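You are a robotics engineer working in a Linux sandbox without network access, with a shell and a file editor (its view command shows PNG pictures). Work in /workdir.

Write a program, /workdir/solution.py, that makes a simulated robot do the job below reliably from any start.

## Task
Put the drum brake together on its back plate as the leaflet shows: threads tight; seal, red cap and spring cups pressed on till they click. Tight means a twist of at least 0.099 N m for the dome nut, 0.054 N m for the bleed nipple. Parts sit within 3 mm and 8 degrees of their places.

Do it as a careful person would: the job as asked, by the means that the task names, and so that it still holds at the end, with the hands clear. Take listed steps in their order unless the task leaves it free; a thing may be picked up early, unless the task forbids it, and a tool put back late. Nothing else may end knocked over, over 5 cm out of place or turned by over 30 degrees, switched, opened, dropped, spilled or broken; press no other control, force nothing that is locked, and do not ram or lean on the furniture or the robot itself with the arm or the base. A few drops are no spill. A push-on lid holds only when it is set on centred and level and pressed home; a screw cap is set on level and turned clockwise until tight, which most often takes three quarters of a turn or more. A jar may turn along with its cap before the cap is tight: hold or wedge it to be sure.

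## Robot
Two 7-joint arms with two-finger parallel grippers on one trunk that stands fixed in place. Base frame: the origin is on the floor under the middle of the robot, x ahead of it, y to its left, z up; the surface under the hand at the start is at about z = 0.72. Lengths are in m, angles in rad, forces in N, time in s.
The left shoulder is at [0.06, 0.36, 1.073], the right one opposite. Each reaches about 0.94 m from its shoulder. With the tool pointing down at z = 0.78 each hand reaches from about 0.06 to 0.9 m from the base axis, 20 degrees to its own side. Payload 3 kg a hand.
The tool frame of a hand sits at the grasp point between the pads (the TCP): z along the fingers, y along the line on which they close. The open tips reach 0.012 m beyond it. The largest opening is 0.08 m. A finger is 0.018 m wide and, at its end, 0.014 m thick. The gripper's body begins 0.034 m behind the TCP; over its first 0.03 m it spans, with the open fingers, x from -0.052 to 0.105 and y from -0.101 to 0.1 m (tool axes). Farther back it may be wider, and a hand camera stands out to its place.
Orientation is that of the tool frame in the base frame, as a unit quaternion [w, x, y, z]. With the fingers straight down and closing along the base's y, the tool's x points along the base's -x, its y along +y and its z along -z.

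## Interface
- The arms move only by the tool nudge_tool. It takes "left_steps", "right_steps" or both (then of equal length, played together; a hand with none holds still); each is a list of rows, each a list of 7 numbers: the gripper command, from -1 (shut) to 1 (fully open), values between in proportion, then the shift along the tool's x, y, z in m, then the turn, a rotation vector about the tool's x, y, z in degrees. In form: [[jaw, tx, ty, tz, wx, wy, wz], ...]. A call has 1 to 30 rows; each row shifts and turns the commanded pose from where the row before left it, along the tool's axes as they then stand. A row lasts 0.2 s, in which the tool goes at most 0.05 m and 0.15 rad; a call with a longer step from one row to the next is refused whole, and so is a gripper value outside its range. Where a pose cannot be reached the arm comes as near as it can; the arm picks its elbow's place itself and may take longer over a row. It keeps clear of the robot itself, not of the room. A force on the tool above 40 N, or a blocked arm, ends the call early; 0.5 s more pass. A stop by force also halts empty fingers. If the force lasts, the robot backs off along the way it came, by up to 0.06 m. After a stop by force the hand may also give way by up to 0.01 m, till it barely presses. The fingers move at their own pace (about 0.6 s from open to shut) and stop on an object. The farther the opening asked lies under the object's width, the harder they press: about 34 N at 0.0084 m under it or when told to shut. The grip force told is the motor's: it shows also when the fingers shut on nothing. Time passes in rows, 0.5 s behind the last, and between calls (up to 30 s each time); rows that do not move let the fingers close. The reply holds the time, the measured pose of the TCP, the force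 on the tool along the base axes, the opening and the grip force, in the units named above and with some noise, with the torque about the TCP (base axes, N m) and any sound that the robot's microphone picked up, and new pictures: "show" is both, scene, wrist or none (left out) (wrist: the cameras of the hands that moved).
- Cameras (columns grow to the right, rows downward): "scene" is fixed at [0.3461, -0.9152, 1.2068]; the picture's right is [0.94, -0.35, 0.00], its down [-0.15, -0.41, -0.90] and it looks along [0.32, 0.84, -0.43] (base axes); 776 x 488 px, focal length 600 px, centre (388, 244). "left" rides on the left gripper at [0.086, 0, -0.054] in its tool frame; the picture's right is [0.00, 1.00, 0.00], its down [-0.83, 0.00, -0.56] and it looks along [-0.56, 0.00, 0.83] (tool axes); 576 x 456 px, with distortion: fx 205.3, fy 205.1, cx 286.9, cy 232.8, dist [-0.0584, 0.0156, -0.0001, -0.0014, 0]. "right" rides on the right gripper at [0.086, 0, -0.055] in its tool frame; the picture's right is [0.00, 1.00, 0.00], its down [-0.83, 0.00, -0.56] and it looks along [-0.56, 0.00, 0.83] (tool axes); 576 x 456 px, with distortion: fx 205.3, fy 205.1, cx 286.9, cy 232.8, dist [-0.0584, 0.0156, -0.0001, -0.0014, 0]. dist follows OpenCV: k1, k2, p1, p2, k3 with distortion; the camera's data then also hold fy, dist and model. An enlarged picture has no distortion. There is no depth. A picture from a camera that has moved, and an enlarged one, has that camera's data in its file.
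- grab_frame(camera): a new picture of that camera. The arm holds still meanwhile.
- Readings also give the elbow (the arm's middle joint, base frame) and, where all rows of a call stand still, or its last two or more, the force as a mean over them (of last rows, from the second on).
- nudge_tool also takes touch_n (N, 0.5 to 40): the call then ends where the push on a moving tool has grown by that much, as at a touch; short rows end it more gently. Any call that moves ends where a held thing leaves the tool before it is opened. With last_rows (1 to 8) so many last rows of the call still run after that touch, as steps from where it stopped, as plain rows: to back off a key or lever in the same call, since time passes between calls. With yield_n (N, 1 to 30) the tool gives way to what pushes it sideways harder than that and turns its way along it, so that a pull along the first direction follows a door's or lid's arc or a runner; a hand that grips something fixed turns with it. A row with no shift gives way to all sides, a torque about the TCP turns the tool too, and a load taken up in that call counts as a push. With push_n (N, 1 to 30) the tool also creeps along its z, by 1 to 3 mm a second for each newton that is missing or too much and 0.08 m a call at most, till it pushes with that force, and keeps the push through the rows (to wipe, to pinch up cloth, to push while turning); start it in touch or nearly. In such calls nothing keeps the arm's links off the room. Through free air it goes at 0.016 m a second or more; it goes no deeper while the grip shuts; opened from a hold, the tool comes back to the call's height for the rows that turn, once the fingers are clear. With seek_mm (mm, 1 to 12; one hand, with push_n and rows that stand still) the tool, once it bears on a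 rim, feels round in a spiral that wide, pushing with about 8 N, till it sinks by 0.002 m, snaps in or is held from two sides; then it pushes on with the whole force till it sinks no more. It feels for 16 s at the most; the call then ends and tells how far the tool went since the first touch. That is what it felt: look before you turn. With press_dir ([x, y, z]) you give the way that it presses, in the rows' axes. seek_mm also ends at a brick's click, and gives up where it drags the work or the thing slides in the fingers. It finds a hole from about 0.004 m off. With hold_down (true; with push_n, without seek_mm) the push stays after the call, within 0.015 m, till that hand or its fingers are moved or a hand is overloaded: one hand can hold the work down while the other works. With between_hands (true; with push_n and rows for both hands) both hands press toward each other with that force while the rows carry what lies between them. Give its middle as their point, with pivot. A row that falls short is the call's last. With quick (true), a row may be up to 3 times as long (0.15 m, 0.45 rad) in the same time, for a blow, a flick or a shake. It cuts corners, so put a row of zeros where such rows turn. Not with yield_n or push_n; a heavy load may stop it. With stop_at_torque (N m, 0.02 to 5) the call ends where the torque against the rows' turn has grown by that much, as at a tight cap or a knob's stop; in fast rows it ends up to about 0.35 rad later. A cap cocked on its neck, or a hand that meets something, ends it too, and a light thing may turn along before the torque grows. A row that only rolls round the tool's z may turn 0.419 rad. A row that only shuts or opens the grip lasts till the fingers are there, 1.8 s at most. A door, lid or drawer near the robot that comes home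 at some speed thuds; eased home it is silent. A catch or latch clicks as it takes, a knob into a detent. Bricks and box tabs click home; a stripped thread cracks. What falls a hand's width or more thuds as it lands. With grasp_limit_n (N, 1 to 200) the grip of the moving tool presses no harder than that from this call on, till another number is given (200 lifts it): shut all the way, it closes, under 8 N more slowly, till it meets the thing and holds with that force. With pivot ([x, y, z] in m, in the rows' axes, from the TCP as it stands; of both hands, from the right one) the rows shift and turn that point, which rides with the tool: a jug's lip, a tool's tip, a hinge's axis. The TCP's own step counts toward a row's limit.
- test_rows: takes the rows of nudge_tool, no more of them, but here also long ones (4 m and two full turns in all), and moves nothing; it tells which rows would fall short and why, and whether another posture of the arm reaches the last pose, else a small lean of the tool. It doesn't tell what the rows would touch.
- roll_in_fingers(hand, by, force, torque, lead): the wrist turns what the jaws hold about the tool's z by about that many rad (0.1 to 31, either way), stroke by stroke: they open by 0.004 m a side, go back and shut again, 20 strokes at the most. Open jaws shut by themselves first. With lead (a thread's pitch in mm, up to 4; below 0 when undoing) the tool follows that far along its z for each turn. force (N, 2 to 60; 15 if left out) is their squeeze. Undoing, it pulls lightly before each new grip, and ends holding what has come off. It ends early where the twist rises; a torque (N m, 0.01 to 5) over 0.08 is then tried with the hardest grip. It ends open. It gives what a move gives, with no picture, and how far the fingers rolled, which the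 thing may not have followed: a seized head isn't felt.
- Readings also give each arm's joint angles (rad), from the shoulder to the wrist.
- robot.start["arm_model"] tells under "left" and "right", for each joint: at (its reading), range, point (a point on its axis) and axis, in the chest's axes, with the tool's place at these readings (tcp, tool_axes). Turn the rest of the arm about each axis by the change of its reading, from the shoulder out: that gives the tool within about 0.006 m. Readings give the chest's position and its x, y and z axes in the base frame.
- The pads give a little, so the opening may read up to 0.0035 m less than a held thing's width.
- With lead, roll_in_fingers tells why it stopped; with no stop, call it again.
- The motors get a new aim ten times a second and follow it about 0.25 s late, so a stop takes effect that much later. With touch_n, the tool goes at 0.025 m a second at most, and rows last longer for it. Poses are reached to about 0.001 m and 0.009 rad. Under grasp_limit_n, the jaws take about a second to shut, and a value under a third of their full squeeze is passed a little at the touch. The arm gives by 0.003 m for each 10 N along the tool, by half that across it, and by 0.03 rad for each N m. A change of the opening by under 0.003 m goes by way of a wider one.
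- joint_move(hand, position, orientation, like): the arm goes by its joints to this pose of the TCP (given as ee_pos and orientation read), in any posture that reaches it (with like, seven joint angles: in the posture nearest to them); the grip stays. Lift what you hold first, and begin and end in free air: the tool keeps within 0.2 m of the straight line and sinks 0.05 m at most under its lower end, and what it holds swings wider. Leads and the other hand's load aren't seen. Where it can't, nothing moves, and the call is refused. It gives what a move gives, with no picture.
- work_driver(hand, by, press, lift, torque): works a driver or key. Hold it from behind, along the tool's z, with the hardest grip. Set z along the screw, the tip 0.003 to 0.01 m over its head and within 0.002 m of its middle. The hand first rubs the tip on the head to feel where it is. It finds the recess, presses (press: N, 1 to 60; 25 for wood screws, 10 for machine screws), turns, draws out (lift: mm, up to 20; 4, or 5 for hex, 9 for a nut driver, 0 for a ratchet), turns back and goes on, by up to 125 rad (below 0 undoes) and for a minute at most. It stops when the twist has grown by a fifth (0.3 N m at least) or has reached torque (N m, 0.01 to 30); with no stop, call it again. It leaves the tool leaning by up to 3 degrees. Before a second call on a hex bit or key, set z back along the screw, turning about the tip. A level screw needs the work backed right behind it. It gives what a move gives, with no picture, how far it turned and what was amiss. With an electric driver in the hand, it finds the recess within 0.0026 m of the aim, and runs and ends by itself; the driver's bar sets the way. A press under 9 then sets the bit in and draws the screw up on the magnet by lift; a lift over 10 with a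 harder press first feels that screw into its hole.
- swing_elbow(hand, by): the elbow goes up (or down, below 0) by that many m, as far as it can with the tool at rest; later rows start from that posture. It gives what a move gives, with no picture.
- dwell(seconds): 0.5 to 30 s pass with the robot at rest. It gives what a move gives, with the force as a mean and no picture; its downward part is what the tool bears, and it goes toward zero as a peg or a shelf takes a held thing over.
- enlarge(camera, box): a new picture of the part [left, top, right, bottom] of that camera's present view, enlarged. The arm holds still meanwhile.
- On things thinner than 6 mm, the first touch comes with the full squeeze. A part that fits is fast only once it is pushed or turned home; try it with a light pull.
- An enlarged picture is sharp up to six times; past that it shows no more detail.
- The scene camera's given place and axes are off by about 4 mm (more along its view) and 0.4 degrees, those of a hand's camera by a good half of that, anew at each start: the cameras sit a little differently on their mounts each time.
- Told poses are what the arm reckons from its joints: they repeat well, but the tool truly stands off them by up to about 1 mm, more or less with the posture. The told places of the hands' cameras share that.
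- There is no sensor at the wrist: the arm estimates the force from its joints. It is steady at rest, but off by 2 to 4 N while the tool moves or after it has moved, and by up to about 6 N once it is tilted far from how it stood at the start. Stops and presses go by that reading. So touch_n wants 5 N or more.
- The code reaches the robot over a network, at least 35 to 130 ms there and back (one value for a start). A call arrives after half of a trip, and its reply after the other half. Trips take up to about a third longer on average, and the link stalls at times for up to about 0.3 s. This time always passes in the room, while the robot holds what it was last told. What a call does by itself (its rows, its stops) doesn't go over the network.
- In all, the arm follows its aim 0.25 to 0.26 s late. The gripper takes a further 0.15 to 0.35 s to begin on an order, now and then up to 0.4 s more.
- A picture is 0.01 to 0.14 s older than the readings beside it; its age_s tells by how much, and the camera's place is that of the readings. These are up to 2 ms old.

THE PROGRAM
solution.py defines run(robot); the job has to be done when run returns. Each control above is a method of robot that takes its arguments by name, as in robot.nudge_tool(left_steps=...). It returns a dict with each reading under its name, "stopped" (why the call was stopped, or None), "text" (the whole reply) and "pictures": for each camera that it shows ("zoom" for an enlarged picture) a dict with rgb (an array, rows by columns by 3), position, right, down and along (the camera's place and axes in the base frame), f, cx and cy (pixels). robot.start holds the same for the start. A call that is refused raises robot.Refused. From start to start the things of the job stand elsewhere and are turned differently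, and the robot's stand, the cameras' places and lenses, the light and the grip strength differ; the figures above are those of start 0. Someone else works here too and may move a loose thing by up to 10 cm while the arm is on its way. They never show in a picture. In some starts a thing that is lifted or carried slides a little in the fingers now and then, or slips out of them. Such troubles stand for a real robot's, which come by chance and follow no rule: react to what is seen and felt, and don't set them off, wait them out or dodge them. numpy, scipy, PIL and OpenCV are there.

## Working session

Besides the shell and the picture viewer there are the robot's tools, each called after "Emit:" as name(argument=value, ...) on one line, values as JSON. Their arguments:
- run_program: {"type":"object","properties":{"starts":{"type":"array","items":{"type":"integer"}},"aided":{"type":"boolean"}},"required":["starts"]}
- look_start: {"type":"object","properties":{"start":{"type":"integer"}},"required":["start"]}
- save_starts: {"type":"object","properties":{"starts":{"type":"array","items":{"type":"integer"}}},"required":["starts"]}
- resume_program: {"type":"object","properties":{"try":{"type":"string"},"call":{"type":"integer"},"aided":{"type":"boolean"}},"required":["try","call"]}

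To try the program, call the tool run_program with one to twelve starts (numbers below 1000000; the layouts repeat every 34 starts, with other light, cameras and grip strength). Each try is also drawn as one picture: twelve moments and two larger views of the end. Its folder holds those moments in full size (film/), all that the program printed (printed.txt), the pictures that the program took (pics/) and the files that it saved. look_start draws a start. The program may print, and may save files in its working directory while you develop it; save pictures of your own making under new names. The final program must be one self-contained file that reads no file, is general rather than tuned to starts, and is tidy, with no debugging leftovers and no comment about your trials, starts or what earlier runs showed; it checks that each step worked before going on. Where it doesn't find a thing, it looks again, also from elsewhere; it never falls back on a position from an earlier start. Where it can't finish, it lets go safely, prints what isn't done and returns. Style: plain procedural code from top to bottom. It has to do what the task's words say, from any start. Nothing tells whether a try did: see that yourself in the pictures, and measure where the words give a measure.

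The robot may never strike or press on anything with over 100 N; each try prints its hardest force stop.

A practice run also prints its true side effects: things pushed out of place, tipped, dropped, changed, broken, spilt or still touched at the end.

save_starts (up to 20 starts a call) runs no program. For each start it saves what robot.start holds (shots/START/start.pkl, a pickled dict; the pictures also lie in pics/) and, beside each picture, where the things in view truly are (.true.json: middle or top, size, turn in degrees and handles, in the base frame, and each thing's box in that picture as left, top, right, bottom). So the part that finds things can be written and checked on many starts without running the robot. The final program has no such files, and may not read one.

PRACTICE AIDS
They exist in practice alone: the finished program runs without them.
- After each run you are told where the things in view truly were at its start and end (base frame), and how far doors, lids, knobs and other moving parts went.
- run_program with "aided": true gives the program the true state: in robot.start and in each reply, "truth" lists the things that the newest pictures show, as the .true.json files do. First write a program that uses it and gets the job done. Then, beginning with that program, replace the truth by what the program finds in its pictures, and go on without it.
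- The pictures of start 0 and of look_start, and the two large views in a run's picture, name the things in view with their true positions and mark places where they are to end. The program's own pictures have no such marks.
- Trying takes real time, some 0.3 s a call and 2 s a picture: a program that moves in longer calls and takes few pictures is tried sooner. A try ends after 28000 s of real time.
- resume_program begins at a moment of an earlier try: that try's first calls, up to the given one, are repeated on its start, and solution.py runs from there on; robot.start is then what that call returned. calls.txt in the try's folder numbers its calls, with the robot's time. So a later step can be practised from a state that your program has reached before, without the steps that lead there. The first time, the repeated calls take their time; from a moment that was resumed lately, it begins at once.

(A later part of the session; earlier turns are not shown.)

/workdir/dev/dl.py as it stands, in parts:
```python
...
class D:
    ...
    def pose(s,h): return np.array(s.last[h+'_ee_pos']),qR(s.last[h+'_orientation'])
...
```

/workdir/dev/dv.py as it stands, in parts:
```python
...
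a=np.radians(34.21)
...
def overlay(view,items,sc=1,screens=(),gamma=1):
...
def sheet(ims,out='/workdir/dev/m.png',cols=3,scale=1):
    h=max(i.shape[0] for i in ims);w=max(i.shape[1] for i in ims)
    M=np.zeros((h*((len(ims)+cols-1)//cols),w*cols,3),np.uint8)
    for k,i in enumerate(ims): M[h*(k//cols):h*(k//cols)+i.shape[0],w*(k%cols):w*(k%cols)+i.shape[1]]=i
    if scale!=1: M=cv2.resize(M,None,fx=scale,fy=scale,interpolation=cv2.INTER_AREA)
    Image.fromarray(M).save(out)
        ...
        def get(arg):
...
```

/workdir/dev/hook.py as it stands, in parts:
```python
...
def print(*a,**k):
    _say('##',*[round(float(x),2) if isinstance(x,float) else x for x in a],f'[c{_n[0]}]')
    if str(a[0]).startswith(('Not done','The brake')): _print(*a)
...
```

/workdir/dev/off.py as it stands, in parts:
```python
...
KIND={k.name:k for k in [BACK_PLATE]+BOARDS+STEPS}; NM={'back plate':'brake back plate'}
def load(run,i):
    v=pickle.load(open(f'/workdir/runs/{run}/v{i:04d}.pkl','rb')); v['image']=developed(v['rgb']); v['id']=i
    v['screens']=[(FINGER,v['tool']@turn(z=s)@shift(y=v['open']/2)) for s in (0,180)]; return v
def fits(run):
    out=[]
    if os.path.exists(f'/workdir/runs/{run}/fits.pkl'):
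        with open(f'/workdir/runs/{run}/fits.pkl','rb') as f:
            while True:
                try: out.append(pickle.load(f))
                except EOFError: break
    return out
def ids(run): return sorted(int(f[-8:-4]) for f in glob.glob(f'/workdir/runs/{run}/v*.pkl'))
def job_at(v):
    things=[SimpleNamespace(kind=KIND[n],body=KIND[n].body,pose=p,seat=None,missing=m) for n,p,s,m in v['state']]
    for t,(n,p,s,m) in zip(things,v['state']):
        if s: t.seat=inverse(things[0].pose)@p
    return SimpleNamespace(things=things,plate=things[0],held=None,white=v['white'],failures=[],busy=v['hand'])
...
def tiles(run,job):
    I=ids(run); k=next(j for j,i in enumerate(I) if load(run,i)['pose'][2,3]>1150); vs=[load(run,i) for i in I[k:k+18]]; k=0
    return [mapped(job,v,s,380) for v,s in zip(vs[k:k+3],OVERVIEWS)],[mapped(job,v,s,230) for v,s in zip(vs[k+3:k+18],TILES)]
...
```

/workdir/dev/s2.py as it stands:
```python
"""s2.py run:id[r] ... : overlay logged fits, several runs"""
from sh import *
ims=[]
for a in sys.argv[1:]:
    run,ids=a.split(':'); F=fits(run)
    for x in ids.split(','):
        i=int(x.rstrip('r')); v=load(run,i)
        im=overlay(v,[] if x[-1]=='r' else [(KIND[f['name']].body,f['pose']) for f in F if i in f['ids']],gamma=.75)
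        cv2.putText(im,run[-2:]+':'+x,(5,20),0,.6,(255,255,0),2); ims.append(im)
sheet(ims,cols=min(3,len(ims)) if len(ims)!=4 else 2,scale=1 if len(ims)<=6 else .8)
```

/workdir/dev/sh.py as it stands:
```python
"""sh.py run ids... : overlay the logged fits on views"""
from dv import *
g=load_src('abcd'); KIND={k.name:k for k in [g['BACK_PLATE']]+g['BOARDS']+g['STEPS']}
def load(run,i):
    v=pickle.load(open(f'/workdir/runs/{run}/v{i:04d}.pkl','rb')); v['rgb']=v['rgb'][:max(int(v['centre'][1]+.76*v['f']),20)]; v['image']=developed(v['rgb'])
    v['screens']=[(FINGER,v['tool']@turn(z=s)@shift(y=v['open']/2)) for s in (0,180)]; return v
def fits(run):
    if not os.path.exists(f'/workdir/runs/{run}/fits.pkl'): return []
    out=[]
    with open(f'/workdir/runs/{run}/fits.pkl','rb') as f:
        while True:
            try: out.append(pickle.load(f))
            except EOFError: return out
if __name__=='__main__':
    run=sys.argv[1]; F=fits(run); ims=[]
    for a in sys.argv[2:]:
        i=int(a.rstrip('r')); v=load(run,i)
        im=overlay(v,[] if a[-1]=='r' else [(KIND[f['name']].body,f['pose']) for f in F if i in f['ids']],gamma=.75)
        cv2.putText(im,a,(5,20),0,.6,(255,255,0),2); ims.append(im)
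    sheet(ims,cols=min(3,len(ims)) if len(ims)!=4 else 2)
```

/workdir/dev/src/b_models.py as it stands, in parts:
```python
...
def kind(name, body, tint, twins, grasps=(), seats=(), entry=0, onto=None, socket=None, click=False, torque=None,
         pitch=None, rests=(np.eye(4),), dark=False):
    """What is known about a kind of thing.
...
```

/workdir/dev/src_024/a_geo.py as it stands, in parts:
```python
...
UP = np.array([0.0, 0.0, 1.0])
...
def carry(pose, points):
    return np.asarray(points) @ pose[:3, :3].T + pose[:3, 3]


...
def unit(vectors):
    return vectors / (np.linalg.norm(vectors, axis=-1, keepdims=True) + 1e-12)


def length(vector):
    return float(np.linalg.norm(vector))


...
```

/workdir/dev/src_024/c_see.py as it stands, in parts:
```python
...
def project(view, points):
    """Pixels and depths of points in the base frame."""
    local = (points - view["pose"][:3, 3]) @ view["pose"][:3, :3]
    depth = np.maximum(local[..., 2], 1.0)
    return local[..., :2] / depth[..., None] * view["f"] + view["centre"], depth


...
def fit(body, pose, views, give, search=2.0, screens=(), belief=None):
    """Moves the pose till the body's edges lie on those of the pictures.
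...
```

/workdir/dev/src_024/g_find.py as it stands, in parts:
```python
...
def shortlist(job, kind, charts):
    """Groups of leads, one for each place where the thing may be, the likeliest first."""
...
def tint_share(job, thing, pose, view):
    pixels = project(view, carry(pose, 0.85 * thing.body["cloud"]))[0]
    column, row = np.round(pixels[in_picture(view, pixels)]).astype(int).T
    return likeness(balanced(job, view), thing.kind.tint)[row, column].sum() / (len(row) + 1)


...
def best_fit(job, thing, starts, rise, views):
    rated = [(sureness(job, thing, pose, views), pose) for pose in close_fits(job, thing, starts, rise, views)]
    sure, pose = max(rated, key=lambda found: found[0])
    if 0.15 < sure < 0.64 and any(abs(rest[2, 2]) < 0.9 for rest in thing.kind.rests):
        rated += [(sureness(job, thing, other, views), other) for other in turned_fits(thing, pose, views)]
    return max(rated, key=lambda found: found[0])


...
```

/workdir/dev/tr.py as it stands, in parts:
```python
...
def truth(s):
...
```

```bash
cd /workdir/dev; cat tr.py; cat > eps.py <<'EOF'
"""list drop episodes: scan views after each drop"""
from off import *
import re
def episodes(run):
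    L=open(f'/workdir/runs/{run}/log.txt').read(); out=[]
    for m in re.finditer(r'## Setback: the ([a-z ]+?) (?:was dropped|has slipped out)\. \[c(\d+)\]',L):
        name,c=m.group(1),int(m.group(2))
        e=re.search(r'(#> found|nowhere to be seen).*\[c(\d+)\]',L[m.end():]); out.append((run,name,c,int(e.group(2)),e.group(1)=='#> found'))
    return out
def isscan(v): return v['f']<700 and v['pose'][2,3]>930
if __name__=='__main__':
  for run in sys.argv[1:]:
    for run,name,c,e,ok in episodes(run):
        vs=[load(run,i) for i in ids(run) if c<i<=e]
        T=[t for v in vs for t in v.get('truth') or [] if t['name']==name]
        last=[(n,p) for n,p,s,m in vs[0]['state'] if m and n==name][0][1][:3,3]
        print(run,name,c,e,ok,'last',last.round(),'scans',[v['id'] for v in vs if isscan(v)][:4],sum(isscan(v) for v in vs),'truth',{(tuple(np.round(np.array(t['centre'])*1e3).astype(int).tolist()),t['tilt']) for t in T})
EOF
python3 eps.py 024_start102 024_start106 024_start110 022_start36 022_start43; grep 'exam\|found' ../runs/024_start45/log.txt | cut -c1-110 | awk '{print}' | sed 's/  */ /g' | cut -c1-75 | paste - - | head -60
```

```text
import json,pickle
def truth(s):
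    T={}
    for c in ('scene','left','right'):
        j=json.load(open(f'/workdir/shots/{s}/pics/000_{c}.true.json'))
        if isinstance(j,list): j=j[0]
        for t in j['things']:
            T[(t['name'],tuple(t['centre']))]=t
    return [T[k] for k in sorted(T)]
 exam back plate v[51, 53] sure 0.65 at [595.2 -37.1 719.7] up [0. 0. 1.] 2	#> found back plate [595.2 -37.1 720. ] up [-0. -0. 1.] [c53]
 exam spring board v[57, 59] sure 0.53 at [ 704.8 -301. 721.1] up [-0. 0.01	#> found spring board [ 704.8 -301. 720.8] up [-0. 0.01 1. ] [c59]
 exam shoe board v[64, 66] sure 0.58 at [658.1 249.4 720.3] up [ 0. -0. 1.]	#> found shoe board [658.1 249.4 720. ] up [-0. 0. 1.] [c66]
 exam brake shoe v[69, 71] sure 0.69 at [667.5 336. 742.6] up [-0. 0.01 -1.	#> found brake shoe [667.5 336. 743.8] up [ 0. -0. -1.] [c71]
 exam brake shoe v[74, 76] sure 0.69 at [657.6 244.6 742.2] up [0. 0.01 1. 	#> found brake shoe [657.6 244.6 743.8] up [-0. -0. 1.] [c76]
 exam anchor link v[81, 84] sure 0.69 at [ 705.3 -382.5 741.2] up [ 0. -0.0	#> found anchor link [ 705.3 -382.5 741.2] up [-0. 0. 1.] [c84]
 exam adjuster strut v[90, 93] sure 0.00 at [616.7 140.2 735.9] up [-0.19 -	 exam adjuster strut v[97, 100] sure 0.36 at [552.2 182.9 727.7] up [ 0.05 
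 exam adjuster strut v[104, 107] sure 0.00 at [568.9 332.3 725.5] up [ 0.13	 exam adjuster strut v[113, 116] sure 0.29 at [ 740.6 -421.8 738.8] up [-0.
 exam adjuster strut v[120, 123] sure 0.00 at [ 704. -425.4 727.7] up [0.19	 exam adjuster strut v[175, 178] sure 0.00 at [ 732. -427.7 727.8] up [-0.4
 exam adjuster strut v[182, 185] sure 0.27 at [ 608.5 -348.2 748.2] up [0.0	 exam adjuster strut v[191, 194] sure 0.23 at [641.5 392. 742.8] up [ 0.31 
 exam adjuster strut v[199, 202] sure 0.28 at [598. 125.2 739.5] up [ 0.14 	 exam adjuster strut v[208, 211] sure 0.25 at [ 611.1 -264.8 727.3] up [ 0.
 exam adjuster strut v[217, 220] sure 0.28 at [558.1 229. 753. ] up [-0. 0.	 exam adjuster strut v[224, 227] sure 0.26 at [554.8 170.6 744.2] up [ 0.27
 exam adjuster strut v[233, 236] sure 0.24 at [ 611.1 -305.1 743.1] up [-0.	 exam adjuster strut v[242, 245] sure 0.22 at [564.6 302.6 729.7] up [ 0.01
 exam adjuster strut v[298, 301] sure 0.34 at [618.3 138. 738.9] up [-0.13 	 exam adjuster strut v[307, 310] sure 0.33 at [ 611. -321.9 727.4] up [ 0.0
 exam adjuster strut v[314, 317] sure 0.27 at [ 737.4 -420.2 745.7] up [-0.	 exam adjuster strut v[322, 324] sure 0.14 at [643.1 386.1 744.4] up [0.31 
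 exam adjuster strut v[329, 332] sure 0.30 at [ 620.8 -347.2 730.9] up [ 0.	 exam adjuster strut v[337, 339] sure 0.29 at [555.4 224.9 726.3] up [ 0.01
 exam adjuster strut v[342, 344] sure 0.32 at [550.9 183.4 727.8] up [-0.02	 exam adjuster strut v[347, 349] sure 0.54 at [618.2 138.3 737.9] up [ 0. -
#> found adjuster strut [618.2 138.3 738.8] up [ 0. -0.88 0.48] [c349]	 exam wheel cylinder v[354, 357] sure 0.70 at [ 746.3 -254.6 751.5] up [-0.
#> found wheel cylinder [ 746.3 -254.6 751. ] up [ 0. -0. 1.] [c357]	 exam hub seal v[361, 364] sure 0.74 at [777.1 -27.2 726.7] up [-0. 0. 1.] 
#> found hub seal [777.1 -27.2 726. ] up [ 0. -0. 1.] [c364]	 exam steady spring v[368, 371] sure 0.69 at [ 888. -141. 728.1] up [0.01 0
#> found steady spring [ 888. -141. 726.9] up [-0. -0. 1.] [c371]	 exam steady spring v[375, 377] sure 0.62 at [797.6 75.5 726.2] up [-0.01 -
#> found steady spring [797.6 75.5 726.9] up [0. 0. 1.] [c377]	 exam dust cap v[384, 387] sure 0.78 at [ 925.7 -346.2 727.2] up [-0. 0. 1.
#> found dust cap [ 925.7 -346.2 727. ] up [ 0. -0. 1.] [c387]	 exam spring cup v[391, 394] sure 0.54 at [ 645.7 -392.3 738.8] up [-0.01 0
#> found spring cup [ 645.7 -392.3 738.8] up [ 0. -0. 1.] [c394]	 exam spring cup v[398, 401] sure 0.63 at [ 645.5 -330.5 739.3] up [-0. 0. 
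#> found spring cup [ 645.5 -330.5 739.3] up [ 0. -0. 1.] [c401]	 exam dome nut v[405, 408] sure 0.59 at [ 578.7 -256. 729. ] up [-0.04 0.01
#> found dome nut [ 578.7 -256. 728.5] up [ 0. -0. 1.] [c408]	 exam dome nut v[412, 415] sure 0.62 at [ 742. -422.2 739.3] up [0.01 0. 1.
#> found dome nut [ 742. -422.2 737.5] up [-0. -0. 1.] [c415]	 exam bleed nipple v[419, 422] sure 0.70 at [ 761.8 -120.8 731.6] up [-0. -
#> found bleed nipple [ 761.8 -120.8 731.5] up [0. 0. 1.] [c422]	Traceback (most recent call last):
  File "/workdir/dev/eps.py", line 13, in <module>
    for run,name,c,e,ok in episodes(run):
                           ~~~~~~~~^^^^^
  File "/workdir/dev/eps.py", line 8, in episodes
    e=re.search(r'(#> found|nowhere to be seen).*\[c(\d+)\]',L[m.end():]); out.append((run,name,c,int(e.group(2)),e.group(1)=='#> found'))
                                                                                                      ^^^^^^^
AttributeError: 'NoneType' object has no attribute 'group'
```

```bash
cd /workdir/dev; sed -i 's/e=re.search(r.(#> found|nowhere to be seen).\*\\\[c(\\d+)\\\].,L\[m.end():\]); out.append(.*/e=re.search(r"(#> found|nowhere to be seen|GAVE UP|== ).*\\[c(\\d+)\\]",L[m.end():]); out.append((run,name,c,int(e.group(2)) if e else 9999,bool(e) and e.group(1)=="#> found"))/' eps.py; python3 eps.py 024_start102 024_start106 024_start110 022_start36 022_start43 | cut -c1-260; grep 'exam' ../runs/024_start46/log.txt | head -32 | sed 's/  */ /g' | cut -c6-62 | paste - - - | head -60; python3 s2.py 024_start45:90,93,298,301,347,349
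```

```text
024_start102 hub seal 175 189 True last [601. -54. 811.] scans [184] 1 truth {((494, -1, 729), 171)}
024_start102 bleed nipple 426 445 True last [545. -76. 816.] scans [438] 1 truth {((521, -121, 726), 90)}
024_start102 brake shoe 660 678 True last [621.  38. 842.] scans [666, 669, 673, 676] 5 truth {((575, 311, 744), 180), ((632, 50, 748), 6)}
024_start102 brake shoe 711 9999 False last [610. -89. 842.] scans [716, 718, 722, 726] 43 truth {((628, -113, 784), 66), ((614, -16, 757), 0)}
024_start106 wheel cylinder 174 282 False last [ 494. -188.  826.] scans [184, 201, 215, 217] 17 truth {((273, -352, 733), 83)}
024_start106 bleed nipple 296 310 True last [ 510. -139.  817.] scans [305] 1 truth {((515, -166, 726), 90)}
024_start106 brake shoe 608 623 True last [504.  25. 821.] scans [613, 616, 618, 621] 5 truth {((597, 296, 744), 180), ((522, 86, 735), 0)}
024_start106 brake shoe 656 9999 False last [547. -30. 819.] scans [661, 663, 667, 671] 41 truth {((453, -64, 757), 0), ((599, 44, 762), 103)}
024_start110 wheel cylinder 247 266 True last [610. -32. 827.] scans [259] 1 truth {((559, -121, 751), 0)}
024_start110 bleed nipple 306 325 True last [619. -21. 817.] scans [318] 1 truth {((667, -59, 726), 90)}
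024_start110 dust cap 512 531 True last [580. -42. 829.] scans [524] 1 truth {((506, 12, 728), 140)}
024_start110 brake shoe 765 798 True last [572.  52. 840.] scans [771, 774, 777, 781] 9 truth {((573, 107, 752), 19), ((558, 474, 744), 180)}
024_start110 anchor link 875 1012 False last [617. 106. 830.] scans [888, 912, 930, 932] 17 truth {((613, 58, 761), 0)}
024_start110 dome nut 1025 1043 True last [590. -28. 834.] scans [1036] 1 truth {((570, -83, 737), 0), ((650, -177, 737), 0)}
024_start110 dome nut 1138 9999 False last [597. 104. 834.] scans [1150, 1174, 1193, 1196] 17 truth {((604, 55, 772), 0), ((639, 107, 771), 0)}
022_start36 dome nut 145 162 True last [ 434. -105.  808.] scans [157] 1 truth set()
022_start36 anchor link 456 470 True last [ 678. -206.  831.] scans [461, 463, 465] 3 truth set()
022_start43 hub seal 161 176 True last [516.  40. 810.] scans [171] 1 truth set()
022_start43 hub seal 189 310 True last [405.  28. 748.] scans [199, 226, 264, 266] 17 truth set()
022_start43 wheel cylinder 330 440 True last [ 650. -249.  827.] scans [335, 337, 339, 366] 19 truth set()
 back plate v[48, 50] sure 0.71 at [696.4 10.7 720.7] up 	 spring board v[54, 56] sure 0.60 at [ 632. -300.3 721. ]	 shoe board v[60, 62] sure 0.65 at [618.1 284.9 720.4] up
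 brake shoe v[65, 67] sure 0.67 at [606.9 264.3 743.5] up	 brake shoe v[70, 72] sure 0.78 at [613.7 371.9 743.6] up	 anchor link v[76, 78] sure 0.78 at [ 631.2 -382.7 741. ]
 adjuster strut v[82, 84] sure 0.62 at [625.4 175.4 747.9	 wheel cylinder v[89, 91] sure 0.65 at [ 630.7 -273.9 750	 hub seal v[94, 96] sure 0.56 at [ 868.5 -114.5 726.1] up
 steady spring v[99, 101] sure 0.64 at [537.4 -41.2 726.8	 steady spring v[104, 106] sure 0.69 at [559.4 42.4 727. 	 dust cap v[109, 111] sure 0.84 at [ 567.3 -122.2 726.8] 
 spring cup v[114, 116] sure 0.59 at [ 571.3 -391.7 738.9	 spring cup v[119, 121] sure 0.60 at [ 572.6 -329.7 738.9	 dome nut v[127, 130] sure -0.14 at [896.4 478.9 732.5] u
 dome nut v[135, 138] sure 0.55 at [ 628.2 -216.3 738.5] 	 dome nut v[142, 145] sure 0.50 at [ 669.7 -249.7 738.6] 	 dome nut v[151, 154] sure -0.12 at [896.8 479. 731.6] up
 dome nut v[159, 162] sure 0.00 at [ 551.1 -420.5 723.8] 	 dome nut v[168, 171] sure 0.27 at [678.7 178.7 744.1] up	 dome nut v[177, 180] sure 0.00 at [ 694.3 -393.7 729.5] 
 dome nut v[223, 225] sure -0.11 at [876.3 436.6 727.2] u	 dome nut v[228, 230] sure -0.09 at [891.7 425.7 727.2] u	 dome nut v[233, 235] sure 0.43 at [677. 173.4 742.5] up 
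 dome nut v[238, 240] sure 0.34 at [574.2 167.1 744.7] up	 dome nut v[243, 245] sure -0.13 at [871.9 467.8 729.3] u	 dome nut v[248, 250] sure 0.28 at [686.6 194.3 762.6] up
 dome nut v[253, 255] sure -0.00 at [902.3 441.2 724.6] u	 dome nut v[260, 263] sure 0.53 at [ 670. -249.9 738.5] u	 bleed nipple v[268, 271] sure 0.50 at [ 657.1 -147.4 731
 hub seal v[329, 332] sure -0.36 at [ 451. -116.4 728.3] 	 hub seal v[339, 342] sure -0.08 at [ 565. -177.2 738.2] 	
```

View /workdir/dev/m.png

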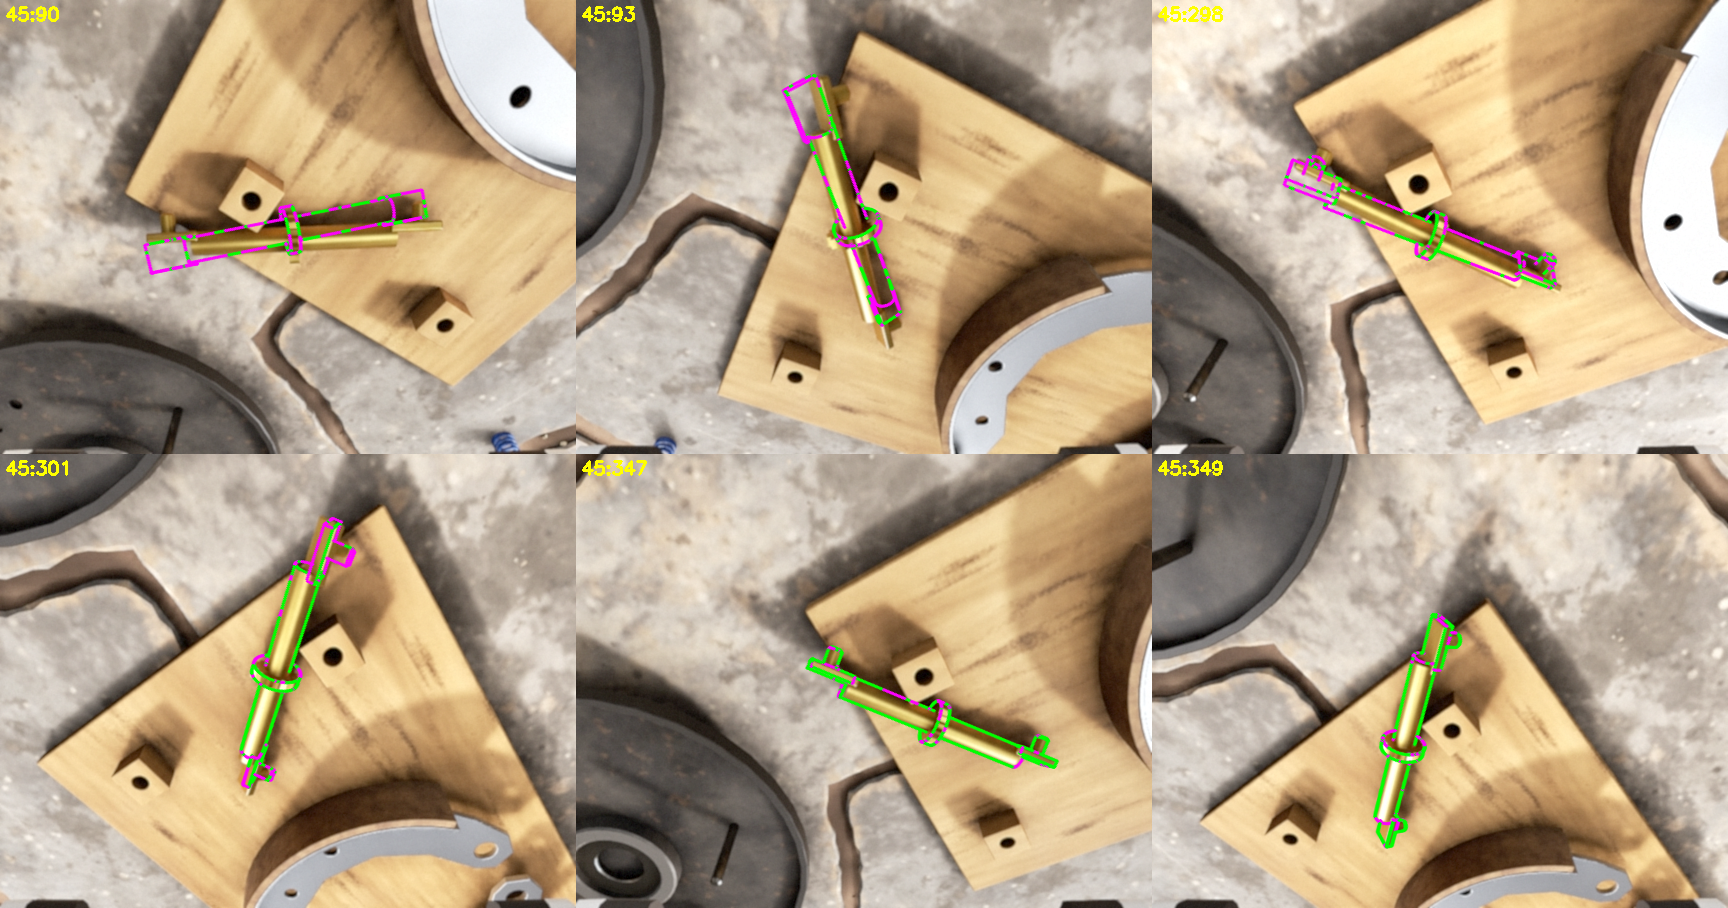

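```bash
cd /workdir/dev; cat > mkb.py <<'EOF'
"""exam benchmark: (run, fit, true pose or None)"""
from off import *
B=[]
for d in sorted(glob.glob('/workdir/runs/02[0124]_start*')):
    run=os.path.basename(d); F=fits(run)
    for k,f in enumerate(F):
        if f['by']!='examine' or 'starts' not in f: continue
        nxt=next((g for g in F[k:] if g['by']=='find'),None)
        true=None
        if nxt and nxt['name']==f['name'] and nxt['call']-f['ids'][0]<330:
            r=KIND[f['name']].body['radius']; s=f['starts'][0][:3,3]; d_=nxt['pose'][:3,3]-s; u=unit(f['rise']) if length(f['rise']) else UP
            if length(d_-u*(d_@u))<6+0.3*r: true=nxt['pose']
        B.append((run,f,true))
pickle.dump(B,open('B.pkl','wb'))
def perr(kind,a,b): return min(np.linalg.norm(carry(a@t,kind.body['points'][::20])-carry(b,kind.body['points'][::20]),axis=1).mean() for t in kind.twins)
print(len(B),sum(t is not None for _,_,t in B))
for run,f,t in B:
    if t is not None:
        e=perr(KIND[f['name']],f['pose'],t)
        if e>2.5 or f['sure']<0.52: print('T',run,f['ids'],f['name'],f"{f['sure']:.2f} {e:.1f}",t[:3,3].round(),t[2,:3].round(1))
    elif f['sure']>0.36: print('F',run,f['ids'],f['name'],f"{f['sure']:.2f}",f['pose'][:3,3].round())
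EOF
python3 mkb.py
```

```text
1007 650
F 020_start1 [76, 78] brake shoe 0.70 [609. 373. 744.]
F 020_start1 [160, 163] steady spring 0.53 [ 487. -205.  726.]
T 020_start1 [191, 193] dust cap 0.69 12.7 [ 707. -363.  727.] [0. 0. 1.]
F 020_start1 [201, 203] spring cup 0.58 [ 595. -231.  739.]
F 020_start1 [224, 226] spring cup 0.59 [782. 127. 734.]
F 020_start14 [76, 78] brake shoe 0.72 [653. 387. 743.]
F 020_start14 [150, 152] steady spring 0.68 [525. 210. 727.]
F 020_start14 [215, 218] spring cup 0.61 [ 646. -293.  739.]
F 020_start14 [256, 258] dome nut 0.63 [778. -62. 730.]
F 020_start17 [60, 62] spring board 0.39 [603. 242. 722.]
F 020_start17 [78, 81] brake shoe 0.69 [609. 231. 742.]
F 020_start17 [181, 183] steady spring 0.56 [ 500. -102.  727.]
F 020_start17 [195, 198] steady spring 0.70 [ 500. -102.  727.]
T 020_start17 [237, 240] dust cap 0.80 12.7 [ 529. -308.  727.] [-0.  0.  1.]
F 020_start17 [244, 247] spring cup 0.59 [ 595. -382.  739.]
T 020_start17 [308, 311] dome nut 0.33 0.4 [ 646. -219.  731.] [ 0.5 -0.1  0.9]
T 020_start17 [322, 325] dome nut 0.21 10.6 [ 646. -219.  731.] [ 0.5 -0.1  0.9]
F 020_start18 [77, 79] brake shoe 0.67 [655. 272. 744.]
F 020_start18 [177, 179] steady spring 0.58 [ 556. -123.  726.]
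F 020_start18 [182, 184] steady spring 0.57 [ 556. -123.  726.]
T 020_start18 [187, 189] steady spring 0.52 0.5 [ 556. -122.  727.] [ 0.3  1.  -0. ]
F 020_start18 [228, 231] spring cup 0.54 [ 596. -282.  740.]
T 020_start18 [243, 246] spring cup 0.50 0.0 [ 596. -281.  739.] [-0.  0.  1.]
F 020_start18 [272, 275] dome nut 0.49 [ 615. -118.  727.]
F 020_start18 [279, 282] dome nut 0.59 [ 618. -111.  727.]
T 020_start18 [286, 289] dome nut 0.52 16.8 [ 619. -111.  727.] [0. 1. 0.]
F 020_start2 [78, 81] brake shoe 0.66 [628. 250. 743.]
T 020_start2 [135, 138] wheel cylinder 0.20 22.4 [ 531. -457.  742.] [-0. -0.  1.]
F 020_start2 [169, 171] steady spring 0.63 [525. -83. 727.]
F 020_start2 [174, 176] steady spring 0.63 [525. -83. 727.]
T 020_start2 [195, 198] steady spring 0.48 1.4 [524. -82. 727.] [-0. -0.  1.]
T 020_start2 [223, 226] dust cap 0.31 8.7 [ 523. -386.  727.] [0. 0. 1.]
F 020_start2 [230, 233] spring cup 0.56 [ 595. -393.  738.]
F 020_start2 [272, 275] dome nut 0.56 [ 644. -117.  728.]
T 020_start2 [286, 289] dome nut 0.35 12.9 [592. -84. 729.] [-0.  0.  1.]
T 020_start2 [300, 303] dome nut 0.00 11.9 [ 644. -117.  729.] [-0.  0.  1.]
F 020_start4 [77, 80] brake shoe 0.65 [589. 204. 743.]
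T 020_start4 [131, 134] wheel cylinder 0.21 36.9 [ 457. -362.  742.] [-0. -0.  1.]
F 020_start4 [160, 162] steady spring 0.54 [681. -71. 726.]
F 020_start4 [165, 167] steady spring 0.65 [681. -71. 727.]
T 020_start4 [175, 177] steady spring 0.48 0.6 [681. -71. 727.] [-0. -0.  1.]
F 020_start4 [200, 202] spring cup 0.64 [ 545. -442.  738.]
F 020_start4 [232, 234] dome nut 0.64 [ 791. -440.  729.]
F 020_start5 [82, 84] brake shoe 0.69 [550. 403. 743.]
F 020_start5 [167, 170] steady spring 0.53 [ 803. -333.  726.]
F 020_start5 [233, 236] spring cup 0.63 [ 545. -231.  739.]
T 020_start5 [270, 273] spring cup 0.40 9.5 [ 545. -231.  739.] [-0. -0.  1.]
F 020_start5 [277, 280] dome nut 0.68 [482.   5. 729.]
F 020_start7 [79, 82] brake shoe 0.76 [593. 268. 743.]
T 020_start7 [123, 126] adjuster strut 0.40 0.7 [512. 132. 738.] [0.1 0.7 0.7]
F 020_start7 [183, 186] steady spring 0.51 [ 695. -293.  736.]
F 020_start7 [233, 235] spring cup 0.54 [ 545. -393.  739.]
F 020_start7 [263, 265] dome nut 0.53 [ 741. -459.  730.]
T 020_start7 [284, 286] dome nut 0.26 11.5 [ 741. -460.  729.] [-0.  0.  1.]
F 022_start48 [153, 156] bleed nipple 0.56 [593. -83. 726.]
F 022_start48 [274, 276] bleed nipple 0.56 [592. -83. 726.]
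T 022_start48 [705, 708] steady spring 0.50 0.9 [614. 110. 767.] [ 0. -0.  1.]
F 022_start51 [116, 118] spring cup 0.50 [ 596. -382.  739.]
T 022_start51 [503, 505] dome nut 0.50 0.7 [ 644. -216.  727.] [-0.  1.  0.]
F 024_start102 [474, 477] bleed nipple 0.55 [ 507. -117.  726.]
T 024_start102 [666, 669] brake shoe 0.47 22.8 [632.  49. 748.] [-0.1  0.   1. ]
T 024_start106 [319, 321] bleed nipple 0.36 1.3 [ 516. -166.  726.] [0. 1. 0.]
T 024_start106 [341, 343] bleed nipple 0.31 0.9 [ 515. -167.  726.] [0. 1. 0.]
T 024_start106 [351, 354] bleed nipple 0.49 0.2 [ 515. -167.  726.] [0. 1. 0.]
T 024_start106 [396, 398] bleed nipple 0.31 1.1 [ 515. -166.  726.] [0. 1. 0.]
T 024_start110 [348, 351] bleed nipple 0.48 0.6 [664. -58. 726.] [ 0.  1. -0.]
T 024_start45 [90, 93] adjuster strut 0.00 10.5 [618. 138. 739.] [ 0.  -0.9  0.5]
F 024_start45 [97, 100] adjuster strut 0.36 [552. 183. 728.]
T 024_start45 [298, 301] adjuster strut 0.34 5.7 [618. 138. 739.] [ 0.  -0.9  0.5]
F 024_start45 [347, 349] adjuster strut 0.54 [618. 138. 738.]
T 024_start46 [142, 145] dome nut 0.50 1.1 [ 670. -250.  738.] [-0. -0.  1.]
F 024_start46 [233, 235] dome nut 0.43 [677. 173. 743.]
T 024_start46 [268, 271] bleed nipple 0.50 0.2 [ 657. -147.  732.] [-0.  0.  1.]
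```

```bash
cd /workdir/dev; cat > mkb.py <<'EOF'
"""exam benchmark: (run, fit, true middle or None)"""
from off import *
B=[]
for d in sorted(glob.glob('/workdir/runs/02[0124]_start*')):
    run=os.path.basename(d); F=fits(run); S=int(run.split('start')[1])%34
    if S>19: continue
    sts=sorted(int(f[-8:-4]) for f in glob.glob(d+'/st*.pkl')); end=sts[2] if len(sts)>2 else 9999
    for k,f in enumerate(F):
        if f['by']!='examine' or 'starts' not in f: continue
        v=pickle.load(open(f'{d}/v{f["ids"][0]:04d}.pkl','rb'))
        if f['ids'][0]<end: T=truth(S)
        else:
            T=[t for i in ids(run) if f['ids'][0]-4<=i<=f['ids'][1]+6 for t in pickle.load(open(f'{d}/v{i:04d}.pkl','rb')).get('truth') or []]
            if not T: continue
        known=[p[:3,3] for n,p,s,m in v['state'] if n==f['name'] and not m]
        true=None; r=KIND[f['name']].body['radius']; P=KIND[f['name']].body['points']; s=carry(f['starts'][0],(P.min(0)+P.max(0))/2); u=unit(f['rise']) if length(f['rise']) else UP
        for t in T:
            c=np.array(t['centre'])*1e3; d_=c-s
            if t['name']==NM.get(f['name'],f['name']) and length(d_-u*(d_@u))<6+0.3*r and all(length(c-q)>(25 if r>30 else 10) for q in known): true=c
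        B.append((run,f,true))
pickle.dump(B,open('B.pkl','wb'))
print(len(B),sum(t is not None for _,_,t in B))
EOF
python3 mkb.py
cat > bx.py <<'EOF'
"""bx.py part of : replay exams"""
from off import *
B=pickle.load(open('B.pkl','rb')); part,of=int(sys.argv[1]),int(sys.argv[2]); mode=sys.argv[3]
def mid(name,pose):
    P=carry(pose,KIND[name].body['points']); Q=KIND[name].body['points']; return [(P.min(0)+P.max(0))/2,carry(pose,(Q.min(0)+Q.max(0))/2)]
def e_(f,pose,t): return min(length(m-t) for m in mid(f['name'],pose))
def tol(f): return 3+KIND[f['name']].body['radius']/12
hard=lambda run,f,t: t is not None and (f['sure']<0.55 or e_(f,f['pose'],t)>tol(f) or f['name']=='adjuster strut' and f['sure']<0.6)
sel=[b for b in B if (hard(*b) if mode=='hard' else b[2] is not None and not hard(*b) if mode=='easy' else b[2] is None and b[1]['sure']>0.25)]
if len(sys.argv)>4: sel=sel[::int(sys.argv[4])]
for run,f,t in sel[part::of]:
    views=[load(run,i) for i in f['ids']]; job=job_at(views[0]); th=[x for x in job.things if x.kind.name==f['name'] and x.missing][0]
    t0=time.process_time(); sure,pose=best_fit(job,th,f['starts'],f['rise'],views)
    e=e_(f,pose,t) if t is not None else -1
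    print('ok ' if (t is None and sure<0.43) or (t is not None and sure>0.5 and e<tol(f)) else 'BAD',run[1:3]+':'+run[9:],f['ids'][0],f['name'].split()[-1],f"was {f['sure']:.2f} now {sure:.2f} e {e:.1f} {time.process_time()-t0:.0f}s",pose[:3,3].round(),pose[2,:3].round(1),flush=True)
EOF
export OMP_NUM_THREADS=1; time (python3 bx.py 0 2 hard > h0.txt & python3 bx.py 1 2 hard > h1.txt; wait); cat h0.txt h1.txt > hard_old.txt; wc -l hard_old.txt; grep BAD hard_old.txt | sort -k4,4
```

```text
951 637
74 hard_old.txt
BAD 20:2 135 cylinder was 0.20 now 0.23 e 2.0 4s [ 529. -458.  742.] [-0.1 -0.   1. ]
BAD 24:106 319 nipple was 0.36 now 0.36 e 1.3 5s [ 515. -167.  727.] [ 0.  1. -0.]
BAD 24:106 341 nipple was 0.31 now 0.31 e 1.3 6s [ 516. -167.  726.] [-0.  1.  0.]
BAD 24:106 351 nipple was 0.49 now 0.49 e 0.6 8s [ 516. -167.  726.] [ 0.  1. -0.]
BAD 24:106 396 nipple was 0.31 now 0.31 e 1.4 6s [ 515. -167.  726.] [-0.  1. -0.]
BAD 24:110 348 nipple was 0.48 now 0.48 e 0.6 5s [664. -58. 725.] [ 0.8  0.5 -0. ]
BAD 20:17 294 nut was 0.30 now 0.49 e 0.4 8s [ 648. -216.  728.] [ 0.4  0.9 -0. ]
BAD 20:7 274 nut was 0.00 now 0.46 e 1.9 7s [ 741. -460.  730.] [-0.  0.  1.]
BAD 24:46 142 nut was 0.50 now 0.50 e 1.7 8s [ 670. -250.  739.] [ 0. -0.  1.]
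BAD 24:102 666 shoe was 0.47 now 0.47 e 8.4 3s [619.  45. 748.] [-0.1  0.1  1. ]
BAD 24:102 726 shoe was 0.30 now 0.30 e 51.6 3s [ 644. -110.  735.] [-0.2  0.   1. ]
BAD 24:102 750 shoe was 0.30 now 0.30 e 61.2 4s [662. -93. 737.] [-0.2  0.1  1. ]
BAD 24:102 757 shoe was 0.28 now 0.28 e 72.1 3s [669. -74. 740.] [-0.2 -0.  -1. ]
BAD 24:102 810 shoe was 0.27 now 0.27 e 72.1 4s [655. -46. 749.] [-0.1  0.1  1. ]
BAD 24:106 671 shoe was 0.23 now 0.23 e 45.2 4s [636.  58. 739.] [-0.2 -0.1 -1. ]
BAD 20:4 175 spring was 0.48 now 0.49 e 2.8 5s [684. -72. 725.] [0.  0.6 0.8]
BAD 24:45 298 strut was 0.34 now 0.34 e 1.6 6s [618. 138. 739.] [-0.1  1.  -0.3]
BAD 24:45 90 strut was 0.00 now 0.00 e 3.5 4s [617. 140. 736.] [-0.2 -0.5  0.9]
real	4m10.750s
user	7m6.421s
sys	0m0.822s
```

```bash
cd /workdir/dev; cat > vx.py <<'EOF'
"""vx.py run:id ... : replay exam and draw"""
from off import *
ims=[]
for a in sys.argv[1:]:
    run,i=a.split(':'); f=[f for f in fits(run) if f['by']=='examine' and f['ids'][0]==int(i)][0]
    views=[load(run,i) for i in f['ids']]; job=job_at(views[0]); th=[t for t in job.things if t.kind.name==f['name'] and t.missing][0]
    sure,pose=best_fit(job,th,f['starts'],f['rise'],views)
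    print(a,f'{sure:.2f}','met',fit(th.body,pose,views,[0.01]*6,0.3)[1].round(2),'tint',[round(tint_share(job,th,pose,v),2) for v in views],pose[:3,3].round())
    for v in views:
        im=overlay(v,[(th.body,pose)],gamma=.75); c=project(v,pose[:3,3])[0]; r=1.7*th.body['radius']*v['f']/project(v,pose[:3,3])[1]; s=290/2/r
        im=cv2.warpAffine(im,np.array([[s,0,145-s*c[0]],[0,s,145-s*c[1]]]),(290,290),flags=cv2.INTER_AREA); cv2.putText(im,a[-9:],(5,20),0,.6,(255,255,0),2); ims.append(im)
sheet(ims,cols=6 if len(ims)>4 else 4)
EOF
python3 vx.py 020_start2:135 024_start106:319 024_start106:351 024_start110:348 020_start17:294 020_start7:274 024_start46:142 024_start46:268 020_start4:175
```

```text
020_start2:135 0.23 met 0.21 tint [np.float32(0.88), np.float32(0.87)] [ 529. -458.  742.]
024_start106:319 0.36 met 0.34 tint [np.float32(0.79), np.float32(0.65)] [ 515. -167.  727.]
024_start106:351 0.49 met 0.48 tint [np.float32(0.62), np.float32(0.65)] [ 516. -167.  726.]
024_start110:348 0.48 met 0.5 tint [np.float32(0.53), np.float32(0.49)] [664. -58. 725.]
020_start17:294 0.49 met 0.47 tint [np.float32(0.75), np.float32(0.76)] [ 648. -216.  728.]
020_start7:274 0.46 met 0.45 tint [np.float32(0.63), np.float32(0.65)] [ 741. -460.  730.]
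024_start46:142 0.50 met 0.52 tint [np.float32(0.52), np.float32(0.49)] [ 670. -250.  739.]
024_start46:268 0.50 met 0.5 tint [np.float32(0.66), np.float32(0.63)] [ 657. -147.  731.]
020_start4:175 0.49 met 0.51 tint [np.float32(0.53), np.float32(0.48)] [684. -72. 725.]
```

View /workdir/dev/m.png

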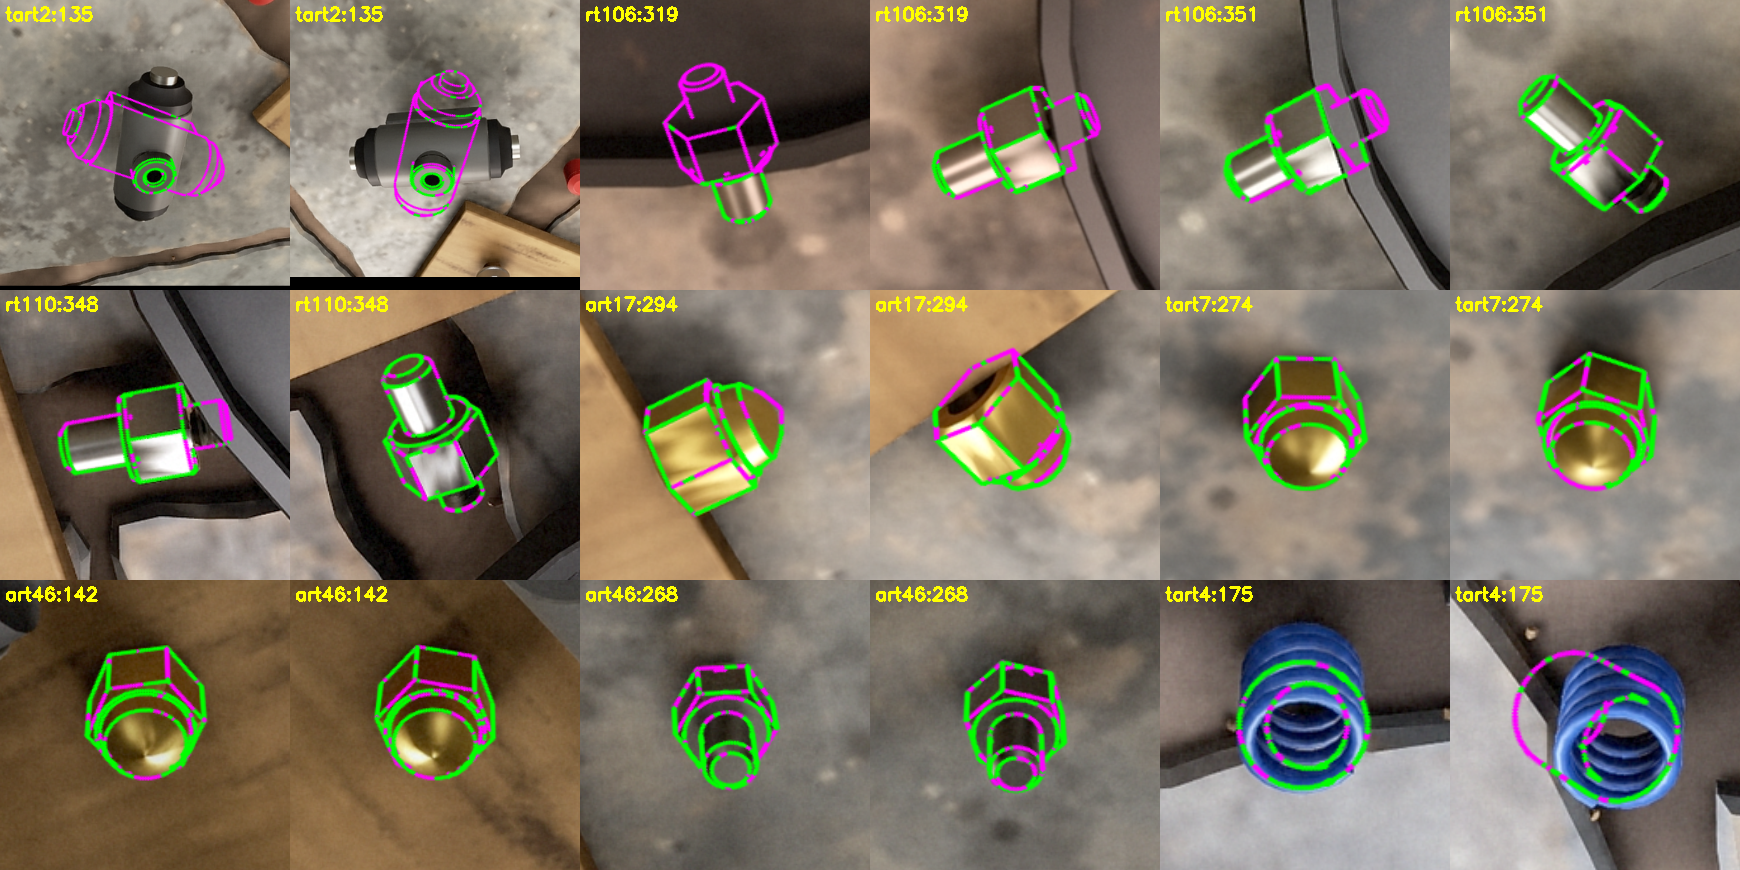

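```bash
cd /workdir/dev; cat > bs.py <<'EOF'
"""bs.py part of : rank of the true lead in survey shortlists"""
from off import *
part,of=int(sys.argv[1]),int(sys.argv[2]); runs=sys.argv[3].split(',')
for run in runs[part::of]:
    run='0'+run.replace(':','_start'); F=fits(run); S=int(run.split('start')[1])%34; T=truth(S); out=[]; t0=time.process_time()
    finds=[f for f in F if f['by']=='find'][:17]; job=job_at(load(run,ids(run)[30])); 
    for t in job.things: t.missing=True
    ov,ch=tiles(run,job)
    for th,f in zip(job.things,finds):
        name=th.kind.name; assert name==f['name']; r=th.body['radius']
        trues=[g['pose'] for g,x in zip(finds,job.things) if g['name']==name and x.missing]
        G_=shortlist(job,th.kind,ch if th.kind.seats else ov,*([False] if 'STOREYS' in G else [])); rank=99
        for k,g in enumerate(G_):
            u=unit(g[0].ray); ds=[p[:3,3]-g[0].pose[:3,3] for p in trues]
            if min(length(d-u*(d@u)) for d in ds)<6+0.3*r: rank=k; break
        if rank: out.append(f'{name.split()[-1]}:{rank}')
        th.pose,th.missing=f['pose'],False
    print(run,out,f'{time.process_time()-t0:.0f}s',flush=True)
EOF
export OMP_NUM_THREADS=1; ls ../runs | grep '^02[124]' | tr '\n' ' '; R=24:37,24:40,24:45,24:46,24:52,24:53,24:102,24:106,24:110,22:36,22:43,22:48,22:51; time (python3 bs.py 0 2 $R > h0.txt & python3 bs.py 1 2 $R > h1.txt; wait); cat h0.txt h1.txt | sort | tee sv_old.txt
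```

```text
021_start0 021_start14 021_start5 021_start7 022_start35 022_start36 022_start37 022_start40 022_start43 022_start44 022_start45 022_start46 022_start48 022_start51 022_start52 022_start53 024_start102 024_start106 024_start110 024_start37 024_start40 024_start45 024_start46 024_start52 024_start53 
Still running in the background as job /tmp/bash_jobs.1000/368749c13efe (pid 11289).
```

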